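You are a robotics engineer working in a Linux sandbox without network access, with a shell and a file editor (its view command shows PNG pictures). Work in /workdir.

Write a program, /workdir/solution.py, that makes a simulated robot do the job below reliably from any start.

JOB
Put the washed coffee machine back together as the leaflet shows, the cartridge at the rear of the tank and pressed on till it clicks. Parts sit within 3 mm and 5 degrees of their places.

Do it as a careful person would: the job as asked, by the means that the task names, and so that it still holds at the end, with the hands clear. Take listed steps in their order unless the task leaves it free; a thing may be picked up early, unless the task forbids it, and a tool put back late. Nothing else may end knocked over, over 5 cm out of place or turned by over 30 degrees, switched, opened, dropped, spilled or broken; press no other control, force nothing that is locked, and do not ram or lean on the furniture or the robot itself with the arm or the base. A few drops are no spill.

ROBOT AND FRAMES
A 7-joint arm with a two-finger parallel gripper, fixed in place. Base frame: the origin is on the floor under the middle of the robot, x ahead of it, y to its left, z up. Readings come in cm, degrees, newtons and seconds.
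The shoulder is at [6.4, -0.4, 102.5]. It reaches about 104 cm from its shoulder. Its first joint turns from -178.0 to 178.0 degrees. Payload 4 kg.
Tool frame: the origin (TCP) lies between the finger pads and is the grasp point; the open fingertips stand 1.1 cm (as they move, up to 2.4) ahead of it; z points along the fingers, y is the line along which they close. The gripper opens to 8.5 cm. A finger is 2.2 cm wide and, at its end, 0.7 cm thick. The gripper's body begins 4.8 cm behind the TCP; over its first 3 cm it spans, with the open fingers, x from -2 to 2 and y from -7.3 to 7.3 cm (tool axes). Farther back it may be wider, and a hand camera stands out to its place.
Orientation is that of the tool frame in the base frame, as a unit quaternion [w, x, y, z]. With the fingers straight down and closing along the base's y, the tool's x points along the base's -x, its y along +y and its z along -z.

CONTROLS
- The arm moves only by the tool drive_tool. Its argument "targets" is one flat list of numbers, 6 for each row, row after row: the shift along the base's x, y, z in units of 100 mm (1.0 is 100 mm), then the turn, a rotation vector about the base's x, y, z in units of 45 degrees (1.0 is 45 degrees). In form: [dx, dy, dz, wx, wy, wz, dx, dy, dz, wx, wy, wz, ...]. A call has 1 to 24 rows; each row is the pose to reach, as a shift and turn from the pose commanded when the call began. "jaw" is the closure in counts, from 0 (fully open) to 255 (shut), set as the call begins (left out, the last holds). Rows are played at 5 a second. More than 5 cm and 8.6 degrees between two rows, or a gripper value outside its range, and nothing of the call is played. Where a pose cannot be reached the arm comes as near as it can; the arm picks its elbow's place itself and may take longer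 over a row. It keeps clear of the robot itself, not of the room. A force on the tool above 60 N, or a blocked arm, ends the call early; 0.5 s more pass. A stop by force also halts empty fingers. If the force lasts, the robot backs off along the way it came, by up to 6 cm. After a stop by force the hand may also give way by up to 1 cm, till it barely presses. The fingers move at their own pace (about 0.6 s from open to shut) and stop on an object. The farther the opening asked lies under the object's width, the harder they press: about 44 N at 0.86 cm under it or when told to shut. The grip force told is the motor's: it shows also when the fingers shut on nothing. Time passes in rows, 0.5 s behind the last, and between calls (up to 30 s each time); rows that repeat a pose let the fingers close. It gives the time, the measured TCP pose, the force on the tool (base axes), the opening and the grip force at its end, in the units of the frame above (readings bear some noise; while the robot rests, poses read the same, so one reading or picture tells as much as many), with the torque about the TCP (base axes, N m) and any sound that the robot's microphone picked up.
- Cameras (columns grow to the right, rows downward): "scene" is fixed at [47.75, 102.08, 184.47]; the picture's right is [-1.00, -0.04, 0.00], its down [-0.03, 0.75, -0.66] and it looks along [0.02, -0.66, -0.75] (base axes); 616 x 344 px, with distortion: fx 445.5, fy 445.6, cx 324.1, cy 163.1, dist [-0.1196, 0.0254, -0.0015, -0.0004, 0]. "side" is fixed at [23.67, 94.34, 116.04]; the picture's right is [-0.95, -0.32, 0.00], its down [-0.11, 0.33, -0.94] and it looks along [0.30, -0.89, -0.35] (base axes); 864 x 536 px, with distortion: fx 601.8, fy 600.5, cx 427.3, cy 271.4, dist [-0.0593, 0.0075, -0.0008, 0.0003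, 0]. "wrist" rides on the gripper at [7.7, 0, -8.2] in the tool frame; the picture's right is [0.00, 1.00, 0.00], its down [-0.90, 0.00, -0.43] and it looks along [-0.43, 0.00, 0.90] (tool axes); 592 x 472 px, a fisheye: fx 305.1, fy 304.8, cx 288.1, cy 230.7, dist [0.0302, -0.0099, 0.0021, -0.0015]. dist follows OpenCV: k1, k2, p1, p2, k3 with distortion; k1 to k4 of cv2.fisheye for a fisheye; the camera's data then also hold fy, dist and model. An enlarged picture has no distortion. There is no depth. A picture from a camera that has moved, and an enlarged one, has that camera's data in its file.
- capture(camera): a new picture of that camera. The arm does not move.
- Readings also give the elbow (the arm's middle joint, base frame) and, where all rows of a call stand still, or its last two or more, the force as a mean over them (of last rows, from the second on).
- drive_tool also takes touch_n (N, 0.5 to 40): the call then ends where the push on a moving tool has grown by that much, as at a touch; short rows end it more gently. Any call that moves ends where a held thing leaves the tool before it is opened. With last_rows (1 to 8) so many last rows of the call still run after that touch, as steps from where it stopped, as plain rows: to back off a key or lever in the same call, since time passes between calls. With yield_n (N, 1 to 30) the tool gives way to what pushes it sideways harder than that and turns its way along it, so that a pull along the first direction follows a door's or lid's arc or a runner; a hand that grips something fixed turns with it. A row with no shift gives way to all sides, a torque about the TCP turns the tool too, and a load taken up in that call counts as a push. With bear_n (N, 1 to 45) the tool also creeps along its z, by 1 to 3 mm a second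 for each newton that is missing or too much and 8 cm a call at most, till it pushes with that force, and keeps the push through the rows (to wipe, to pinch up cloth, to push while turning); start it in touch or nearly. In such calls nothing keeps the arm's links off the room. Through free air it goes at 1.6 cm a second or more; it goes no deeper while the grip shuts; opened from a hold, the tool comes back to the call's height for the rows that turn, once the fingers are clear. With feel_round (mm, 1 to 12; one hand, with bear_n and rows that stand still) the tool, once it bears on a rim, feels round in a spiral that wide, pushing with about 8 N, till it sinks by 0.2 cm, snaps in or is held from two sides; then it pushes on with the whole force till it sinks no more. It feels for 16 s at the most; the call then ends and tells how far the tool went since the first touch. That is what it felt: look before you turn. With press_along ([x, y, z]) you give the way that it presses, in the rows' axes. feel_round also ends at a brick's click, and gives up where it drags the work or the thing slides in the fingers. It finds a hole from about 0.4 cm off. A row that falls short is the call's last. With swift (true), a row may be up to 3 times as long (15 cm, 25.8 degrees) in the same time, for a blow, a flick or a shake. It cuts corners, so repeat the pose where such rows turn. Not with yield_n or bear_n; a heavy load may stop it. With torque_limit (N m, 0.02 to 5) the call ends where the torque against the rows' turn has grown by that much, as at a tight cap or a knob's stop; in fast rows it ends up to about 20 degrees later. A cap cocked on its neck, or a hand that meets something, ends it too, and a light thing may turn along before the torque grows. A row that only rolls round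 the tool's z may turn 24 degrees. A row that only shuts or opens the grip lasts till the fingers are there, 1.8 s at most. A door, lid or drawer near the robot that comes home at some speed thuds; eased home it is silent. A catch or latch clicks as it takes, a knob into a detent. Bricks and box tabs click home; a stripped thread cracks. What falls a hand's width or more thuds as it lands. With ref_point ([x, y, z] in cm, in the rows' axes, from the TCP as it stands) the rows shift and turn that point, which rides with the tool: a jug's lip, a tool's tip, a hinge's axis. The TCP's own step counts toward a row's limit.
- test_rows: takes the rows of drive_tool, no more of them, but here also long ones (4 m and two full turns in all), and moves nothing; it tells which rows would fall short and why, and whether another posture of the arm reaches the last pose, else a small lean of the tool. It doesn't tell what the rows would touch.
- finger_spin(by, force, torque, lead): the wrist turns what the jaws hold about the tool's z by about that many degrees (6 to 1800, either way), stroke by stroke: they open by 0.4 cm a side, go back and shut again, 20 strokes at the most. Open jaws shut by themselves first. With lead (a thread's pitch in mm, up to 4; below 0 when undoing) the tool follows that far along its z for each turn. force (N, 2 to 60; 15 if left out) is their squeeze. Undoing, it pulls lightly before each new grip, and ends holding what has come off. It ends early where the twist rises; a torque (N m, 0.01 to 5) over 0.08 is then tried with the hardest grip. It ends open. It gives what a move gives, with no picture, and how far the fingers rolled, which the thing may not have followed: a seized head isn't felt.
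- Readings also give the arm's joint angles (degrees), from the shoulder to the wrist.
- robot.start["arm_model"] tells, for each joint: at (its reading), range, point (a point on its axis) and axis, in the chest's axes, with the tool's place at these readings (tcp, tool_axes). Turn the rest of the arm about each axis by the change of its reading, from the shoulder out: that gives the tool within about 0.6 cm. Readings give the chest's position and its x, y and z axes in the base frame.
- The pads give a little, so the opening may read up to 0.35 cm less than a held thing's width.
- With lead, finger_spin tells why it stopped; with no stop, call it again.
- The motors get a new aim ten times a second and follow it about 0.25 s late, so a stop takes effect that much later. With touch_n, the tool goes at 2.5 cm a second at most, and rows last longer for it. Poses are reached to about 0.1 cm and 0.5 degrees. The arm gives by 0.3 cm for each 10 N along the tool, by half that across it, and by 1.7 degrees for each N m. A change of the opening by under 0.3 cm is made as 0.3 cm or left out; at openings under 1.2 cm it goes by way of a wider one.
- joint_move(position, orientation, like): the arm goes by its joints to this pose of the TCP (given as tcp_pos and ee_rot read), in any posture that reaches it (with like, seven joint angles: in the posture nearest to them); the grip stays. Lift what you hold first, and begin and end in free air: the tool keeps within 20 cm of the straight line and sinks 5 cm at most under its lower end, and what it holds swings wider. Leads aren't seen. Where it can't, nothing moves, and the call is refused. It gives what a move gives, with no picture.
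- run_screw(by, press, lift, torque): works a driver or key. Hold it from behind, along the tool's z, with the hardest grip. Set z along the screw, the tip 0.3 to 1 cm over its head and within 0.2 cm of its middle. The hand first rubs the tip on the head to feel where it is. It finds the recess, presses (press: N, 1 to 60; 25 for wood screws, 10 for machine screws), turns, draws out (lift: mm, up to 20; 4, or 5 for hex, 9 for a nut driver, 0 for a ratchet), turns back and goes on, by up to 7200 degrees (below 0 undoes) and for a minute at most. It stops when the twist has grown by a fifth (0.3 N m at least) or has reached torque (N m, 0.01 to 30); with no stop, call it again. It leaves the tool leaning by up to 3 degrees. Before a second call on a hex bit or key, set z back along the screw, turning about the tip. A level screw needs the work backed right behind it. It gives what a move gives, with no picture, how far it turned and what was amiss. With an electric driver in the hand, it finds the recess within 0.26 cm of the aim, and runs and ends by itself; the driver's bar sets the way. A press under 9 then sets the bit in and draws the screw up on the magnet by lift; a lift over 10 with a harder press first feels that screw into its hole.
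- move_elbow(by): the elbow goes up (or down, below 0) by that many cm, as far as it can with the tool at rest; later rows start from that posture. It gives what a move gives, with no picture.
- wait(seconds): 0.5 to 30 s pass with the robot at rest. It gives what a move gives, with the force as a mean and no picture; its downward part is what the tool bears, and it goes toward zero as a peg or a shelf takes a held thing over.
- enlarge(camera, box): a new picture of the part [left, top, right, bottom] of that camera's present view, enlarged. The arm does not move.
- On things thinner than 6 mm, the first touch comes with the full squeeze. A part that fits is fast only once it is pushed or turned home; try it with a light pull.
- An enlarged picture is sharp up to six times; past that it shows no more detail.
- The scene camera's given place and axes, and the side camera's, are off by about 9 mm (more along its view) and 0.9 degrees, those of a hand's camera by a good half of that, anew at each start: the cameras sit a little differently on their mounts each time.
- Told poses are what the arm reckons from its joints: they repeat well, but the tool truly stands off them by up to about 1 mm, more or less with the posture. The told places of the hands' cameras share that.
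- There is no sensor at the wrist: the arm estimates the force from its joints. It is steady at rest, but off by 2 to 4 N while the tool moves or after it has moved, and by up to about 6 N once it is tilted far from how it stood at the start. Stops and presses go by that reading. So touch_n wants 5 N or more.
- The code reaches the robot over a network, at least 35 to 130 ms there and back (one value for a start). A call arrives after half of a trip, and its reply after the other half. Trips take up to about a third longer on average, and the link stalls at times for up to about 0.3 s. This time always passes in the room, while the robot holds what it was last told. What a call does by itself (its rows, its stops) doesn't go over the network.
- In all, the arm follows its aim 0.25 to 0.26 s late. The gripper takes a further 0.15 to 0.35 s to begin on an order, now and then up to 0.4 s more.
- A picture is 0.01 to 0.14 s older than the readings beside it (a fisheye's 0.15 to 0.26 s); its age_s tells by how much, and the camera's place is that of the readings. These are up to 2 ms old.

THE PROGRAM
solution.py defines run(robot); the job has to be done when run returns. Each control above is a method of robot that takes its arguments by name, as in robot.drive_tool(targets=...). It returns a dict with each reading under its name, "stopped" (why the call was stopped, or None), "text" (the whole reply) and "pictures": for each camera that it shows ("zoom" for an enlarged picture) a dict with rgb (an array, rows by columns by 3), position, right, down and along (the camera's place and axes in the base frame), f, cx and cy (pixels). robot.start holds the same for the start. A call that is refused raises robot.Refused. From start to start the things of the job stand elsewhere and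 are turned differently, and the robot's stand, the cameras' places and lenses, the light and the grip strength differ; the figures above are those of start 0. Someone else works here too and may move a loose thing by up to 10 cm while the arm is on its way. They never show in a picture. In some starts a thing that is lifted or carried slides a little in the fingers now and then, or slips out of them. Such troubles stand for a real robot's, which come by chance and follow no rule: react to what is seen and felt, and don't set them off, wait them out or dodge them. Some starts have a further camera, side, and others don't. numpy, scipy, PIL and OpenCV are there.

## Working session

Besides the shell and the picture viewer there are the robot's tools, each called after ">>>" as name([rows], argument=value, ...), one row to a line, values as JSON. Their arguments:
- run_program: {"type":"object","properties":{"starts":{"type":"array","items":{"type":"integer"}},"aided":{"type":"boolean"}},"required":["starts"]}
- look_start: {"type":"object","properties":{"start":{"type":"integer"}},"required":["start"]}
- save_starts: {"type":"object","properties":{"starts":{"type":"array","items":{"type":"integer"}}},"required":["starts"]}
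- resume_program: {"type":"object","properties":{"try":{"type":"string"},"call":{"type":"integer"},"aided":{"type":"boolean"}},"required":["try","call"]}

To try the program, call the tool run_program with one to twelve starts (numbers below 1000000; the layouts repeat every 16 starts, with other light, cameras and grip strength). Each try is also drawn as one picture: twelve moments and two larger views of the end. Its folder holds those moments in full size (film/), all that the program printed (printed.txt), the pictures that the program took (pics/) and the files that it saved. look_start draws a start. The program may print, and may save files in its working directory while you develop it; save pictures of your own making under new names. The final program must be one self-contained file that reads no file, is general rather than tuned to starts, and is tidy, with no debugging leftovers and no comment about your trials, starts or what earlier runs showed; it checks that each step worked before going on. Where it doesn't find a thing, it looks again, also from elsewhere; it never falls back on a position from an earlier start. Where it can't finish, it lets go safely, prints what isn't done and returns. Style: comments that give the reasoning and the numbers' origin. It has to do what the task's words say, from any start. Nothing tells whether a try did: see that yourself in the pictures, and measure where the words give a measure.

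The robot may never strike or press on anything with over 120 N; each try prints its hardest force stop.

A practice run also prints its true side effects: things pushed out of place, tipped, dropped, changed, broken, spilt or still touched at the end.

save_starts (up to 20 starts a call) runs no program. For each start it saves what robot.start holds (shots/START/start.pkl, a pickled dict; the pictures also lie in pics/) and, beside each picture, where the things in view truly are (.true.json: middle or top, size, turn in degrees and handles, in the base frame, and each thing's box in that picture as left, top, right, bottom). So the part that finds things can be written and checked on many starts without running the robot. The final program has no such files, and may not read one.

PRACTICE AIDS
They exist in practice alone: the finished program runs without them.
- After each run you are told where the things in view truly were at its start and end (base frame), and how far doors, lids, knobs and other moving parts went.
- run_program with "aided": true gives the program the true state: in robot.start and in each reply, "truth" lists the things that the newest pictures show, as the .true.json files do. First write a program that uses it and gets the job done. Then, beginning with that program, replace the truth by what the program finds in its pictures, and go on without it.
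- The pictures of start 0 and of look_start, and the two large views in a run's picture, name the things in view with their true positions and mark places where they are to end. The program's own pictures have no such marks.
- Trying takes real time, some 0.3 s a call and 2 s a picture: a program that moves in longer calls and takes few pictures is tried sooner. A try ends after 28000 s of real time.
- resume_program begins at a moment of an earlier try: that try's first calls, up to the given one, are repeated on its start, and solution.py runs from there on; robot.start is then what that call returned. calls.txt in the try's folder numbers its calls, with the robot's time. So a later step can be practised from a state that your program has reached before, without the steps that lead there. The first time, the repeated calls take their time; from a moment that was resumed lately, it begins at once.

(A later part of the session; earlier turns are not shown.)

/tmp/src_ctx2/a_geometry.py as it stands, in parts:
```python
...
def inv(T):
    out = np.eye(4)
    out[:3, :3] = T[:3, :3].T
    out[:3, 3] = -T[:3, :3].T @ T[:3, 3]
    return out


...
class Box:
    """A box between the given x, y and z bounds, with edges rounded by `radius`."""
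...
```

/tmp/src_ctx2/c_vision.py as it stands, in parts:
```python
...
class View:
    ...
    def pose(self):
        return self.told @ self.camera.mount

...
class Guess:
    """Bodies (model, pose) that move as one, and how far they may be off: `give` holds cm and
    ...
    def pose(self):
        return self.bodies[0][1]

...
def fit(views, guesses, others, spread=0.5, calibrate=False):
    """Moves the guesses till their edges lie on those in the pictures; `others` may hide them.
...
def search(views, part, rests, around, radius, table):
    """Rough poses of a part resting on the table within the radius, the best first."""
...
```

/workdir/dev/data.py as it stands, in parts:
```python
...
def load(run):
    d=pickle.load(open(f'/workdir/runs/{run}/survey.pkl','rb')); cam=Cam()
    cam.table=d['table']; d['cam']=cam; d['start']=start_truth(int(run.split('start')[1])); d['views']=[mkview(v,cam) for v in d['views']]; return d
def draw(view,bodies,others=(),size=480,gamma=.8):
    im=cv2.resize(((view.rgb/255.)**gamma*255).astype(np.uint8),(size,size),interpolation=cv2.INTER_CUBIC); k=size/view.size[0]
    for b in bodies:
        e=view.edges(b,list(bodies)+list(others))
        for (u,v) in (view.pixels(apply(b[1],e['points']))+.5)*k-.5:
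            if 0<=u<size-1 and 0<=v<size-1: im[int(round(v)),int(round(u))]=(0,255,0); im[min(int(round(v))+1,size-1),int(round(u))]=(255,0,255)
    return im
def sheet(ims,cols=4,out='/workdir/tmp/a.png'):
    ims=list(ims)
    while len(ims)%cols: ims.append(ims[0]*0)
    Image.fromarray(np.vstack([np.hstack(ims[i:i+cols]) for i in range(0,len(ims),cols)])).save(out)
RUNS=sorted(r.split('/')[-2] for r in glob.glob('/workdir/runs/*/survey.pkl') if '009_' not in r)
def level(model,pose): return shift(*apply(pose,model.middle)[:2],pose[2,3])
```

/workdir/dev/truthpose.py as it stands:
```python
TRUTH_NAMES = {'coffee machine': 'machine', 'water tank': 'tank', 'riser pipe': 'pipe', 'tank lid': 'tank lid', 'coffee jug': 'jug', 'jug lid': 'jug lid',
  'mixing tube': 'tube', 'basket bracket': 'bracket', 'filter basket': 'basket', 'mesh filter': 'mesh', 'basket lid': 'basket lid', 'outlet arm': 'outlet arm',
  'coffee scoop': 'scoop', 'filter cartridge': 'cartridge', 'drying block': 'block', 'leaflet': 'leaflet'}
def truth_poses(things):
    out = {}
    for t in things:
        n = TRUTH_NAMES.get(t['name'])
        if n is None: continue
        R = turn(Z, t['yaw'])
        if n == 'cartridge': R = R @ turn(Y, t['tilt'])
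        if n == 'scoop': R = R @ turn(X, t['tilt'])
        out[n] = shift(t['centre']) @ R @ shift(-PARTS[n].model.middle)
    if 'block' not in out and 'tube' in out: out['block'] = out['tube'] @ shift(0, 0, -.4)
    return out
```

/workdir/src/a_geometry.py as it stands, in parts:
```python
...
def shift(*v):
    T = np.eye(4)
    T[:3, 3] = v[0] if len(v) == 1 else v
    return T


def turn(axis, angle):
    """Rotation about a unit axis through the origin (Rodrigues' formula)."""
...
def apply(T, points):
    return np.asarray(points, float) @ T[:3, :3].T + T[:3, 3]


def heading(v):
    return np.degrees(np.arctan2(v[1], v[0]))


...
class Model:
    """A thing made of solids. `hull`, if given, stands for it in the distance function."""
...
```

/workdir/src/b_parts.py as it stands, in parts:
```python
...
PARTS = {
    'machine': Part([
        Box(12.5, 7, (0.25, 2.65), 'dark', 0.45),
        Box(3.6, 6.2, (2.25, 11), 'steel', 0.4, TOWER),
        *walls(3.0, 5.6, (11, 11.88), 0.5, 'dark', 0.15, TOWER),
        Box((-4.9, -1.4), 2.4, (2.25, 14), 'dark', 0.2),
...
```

```bash
cd /workdir/dev; cat > t_leaf.py <<'EOF'
from data import *
from f_plan import *
ims=[]
for run in RUNS:
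    d=load(run); T=d['start']; sv=[v for v in d['views'] if v.kind in('survey','wide')]; t0=time.time()
    m=PARTS['machine'].model; table=d['table']; n='leaflet'; model=PARTS[n].model; oth=[(m,T['machine'])]
    wide=[v for v in d['views'] if v.kind=='wide']
    def tried(P):
        g=Guess([(model,P)],[2,2,0.02,.2,.2,8],level(model,P)); fit(sv,[g],oth,1.5); return g
    gs=[tried(P) for P in search(sv,PARTS[n],PARTS[n].rests[:1],table[:3,3],70,table)[:6]]
    best=max(gs,key=lambda g:g.support)
    g2=[tried(best.pose@shift(x,y,0)) for x in (-8.1,0,8.1) for y in (-4,0,4)]
    print(run,[round(g.support,2) for g in gs],[round(g.support,2) for g in g2]); best=max(g2,key=lambda g:g.support)
    print('   ',apply(inv(table),best.pose[:3,3]),heading((inv(table)@best.pose)[:3,0]).round(),round(time.time()-t0,1))
    ims.append(draw(wide[0],best.bodies,size=330))
sheet(ims)
EOF
python3 t_leaf.py
```

```text
010_start0 [np.float64(0.58), np.float64(0.49), np.float64(0.58), np.float64(0.28), np.float64(0.41), np.float64(0.31)] [np.float64(0.48), np.float64(0.48), np.float64(0.4), np.float64(0.58), np.float64(0.58), np.float64(0.44), np.float64(0.49), np.float64(0.5), np.float64(0.4)]
    [10.11 25.43  0.02] 6.0 1.9
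010_start12 [np.float64(0.58), np.float64(0.58), np.float64(0.46), np.float64(0.3), np.float64(0.4), np.float64(0.2)] [np.float64(0.47), np.float64(0.47), np.float64(0.4), np.float64(0.59), np.float64(0.59), np.float64(0.41), np.float64(0.43), np.float64(0.46), np.float64(0.37)]
    [15.01 18.87  0.01] 7.0 2.1
010_start3 [np.float64(0.53), np.float64(0.22), np.float64(0.16), np.float64(0.47), np.float64(0.32), np.float64(0.3)] [np.float64(0.26), np.float64(0.45), np.float64(0.35), np.float64(0.36), np.float64(0.54), np.float64(0.4), np.float64(0.29), np.float64(0.44), np.float64(0.36)]
    [24.63 15.38  0.02] 3.0 2.4
010_start5 [np.float64(0.66), np.float64(0.36), np.float64(0.66), np.float64(0.26), np.float64(0.39), np.float64(0.22)] [np.float64(0.44), np.float64(0.52), np.float64(0.43), np.float64(0.66), np.float64(0.66), np.float64(0.46), np.float64(0.53), np.float64(0.52), np.float64(0.38)]
    [ 7.12 21.63  0.02] -0.0 2.0
010_start6 [np.float64(0.6), np.float64(0.42), np.float64(0.58), np.float64(0.43), np.float64(0.5), np.float64(0.24)] [np.float64(0.32), np.float64(0.53), np.float64(0.43), np.float64(0.63), np.float64(0.61), np.float64(0.44), np.float64(0.31), np.float64(0.5), np.float64(0.4)]
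    [24.84 16.39 -0.01] 0.0 2.1
010_start7 [np.float64(0.55), np.float64(0.62), np.float64(0.38), np.float64(0.47), np.float64(0.2), np.float64(0.23)] [np.float64(0.55), np.float64(0.55), np.float64(0.4), np.float64(0.6), np.float64(0.66), np.float64(0.45), np.float64(0.32), np.float64(0.52), np.float64(0.39)]
    [13.03 22.88  0.  ] -2.0 2.0
010_start8 [np.float64(0.34), np.float64(0.38), np.float64(0.33), np.float64(0.31), np.float64(0.27), np.float64(0.21)] [np.float64(0.28), np.float64(0.33), np.float64(0.3), np.float64(0.51), np.float64(0.53), np.float64(0.4), np.float64(0.4), np.float64(0.45), np.float64(0.35)]
    [28.93 14.69  0.  ] 1.0 1.9
010_start9 [np.float64(0.54), np.float64(0.39), np.float64(0.44), np.float64(0.21), np.float64(0.42), np.float64(0.3)] [np.float64(0.39), np.float64(0.48), np.float64(0.35), np.float64(0.59), np.float64(0.59), np.float64(0.42), np.float64(0.42), np.float64(0.46), np.float64(0.37)]
    [21.28 20.39  0.  ] 3.0 2.0
```

View /workdir/tmp/a.png

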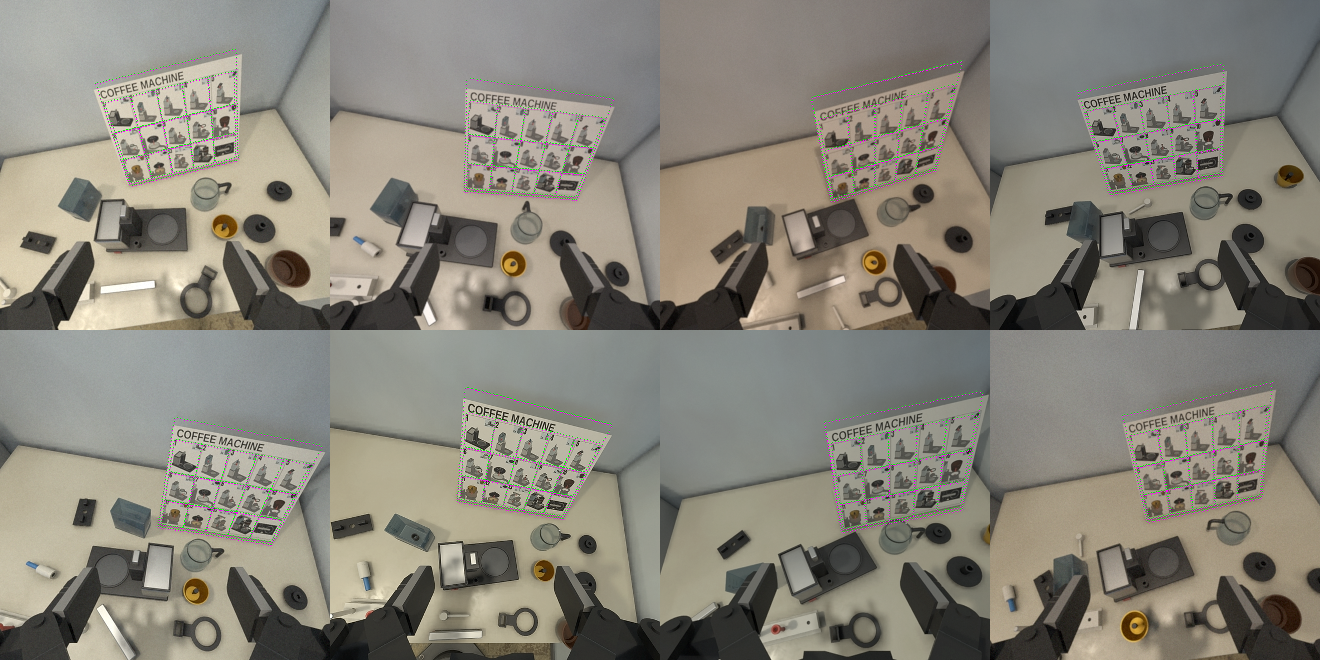

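```bash
cd /workdir/dev; cat > t_leaf2.py <<'EOF'
from data import *
from f_plan import *
def build(p):
    tilt,H,W,px,py,y0,lift=p; S=shift(0,-9.65,lift)@turn(X,tilt)
    return Model([Box((x-px/2+.05,x+px/2-.05),(y+.05,y+py-.05),(-.1,0),'paper',0,S) for x in np.arange(-2,3)*px for y in y0+np.arange(3)*py]+[Box(W,(0,H),(-.4,-.05),'paper',0,S)])
sets=[]
for run in RUNS[:6]:
    d=load(run); T=d['start']; sv=[v for v in d['views'] if v.kind in('survey','wide','calib')]
    cal=[v for v in d['views'] if v.kind=='calib']; m=PARTS['machine'].model
    g=Guess([(m,T['machine'])],[.5,.5,0,0,0,2],T['machine']); fit(cal,[g],[],.6,True)
    table=d['table']; n='leaflet'; model=PARTS[n].model; oth=[(m,T['machine'])]
    def tried(P):
        g=Guess([(model,P)],[2,2,0.02,.2,.2,8],level(model,P)); fit(sv,[g],oth,1.5); return g
    best=max([tried(P) for P in search(sv[:6],PARTS[n],PARTS[n].rests[:1],table[:3,3],70,table)[:4]],key=lambda g:g.support)
    sets.append([sv[2:7],oth,best.pose])
def score(p,keep=False):
    model=build(p); s=0
    for st in sets:
        g=Guess([(model,st[2])],[2,2,0.0,0,0,8],level(model,st[2])); fit(st[0],[g],st[1],.7); s+=g.support
        if keep: st[2]=g.pose
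    return s/len(sets)
p=np.array([54,31.2,20.8,8.1,8.7,1,0.]); st=np.array([2,.4,.2,.08,.15,.3,.2]); best=score(p,True); print(best)
for it in range(4):
    for k in range(7):
        for sg in (1,-1):
            while True:
                q=p.copy(); q[k]+=sg*st[k]; s=score(q)
                if s>best+.001: p=q; best=score(p,True)
                else: break
    st*=.6; print(p,best,flush=True)
sheet([draw(s[0][3],[(build(p),s[2])],size=440) for s in sets],3)
EOF
timeout 560 python3 t_leaf2.py
```

```text
0.5848253251276456
[58.  30.4 21.   8.1  8.7  0.7  0.2] 0.7286348104397092
[58.   30.16 21.12  8.1   8.7   0.7   0.44] 0.7496326580177589
[58.72 30.02 21.12  8.1   8.75  0.7   0.44] 0.7665587786482856
[59.15 30.02 21.12  8.1   8.75  0.76  0.44] 0.772998142169692
```

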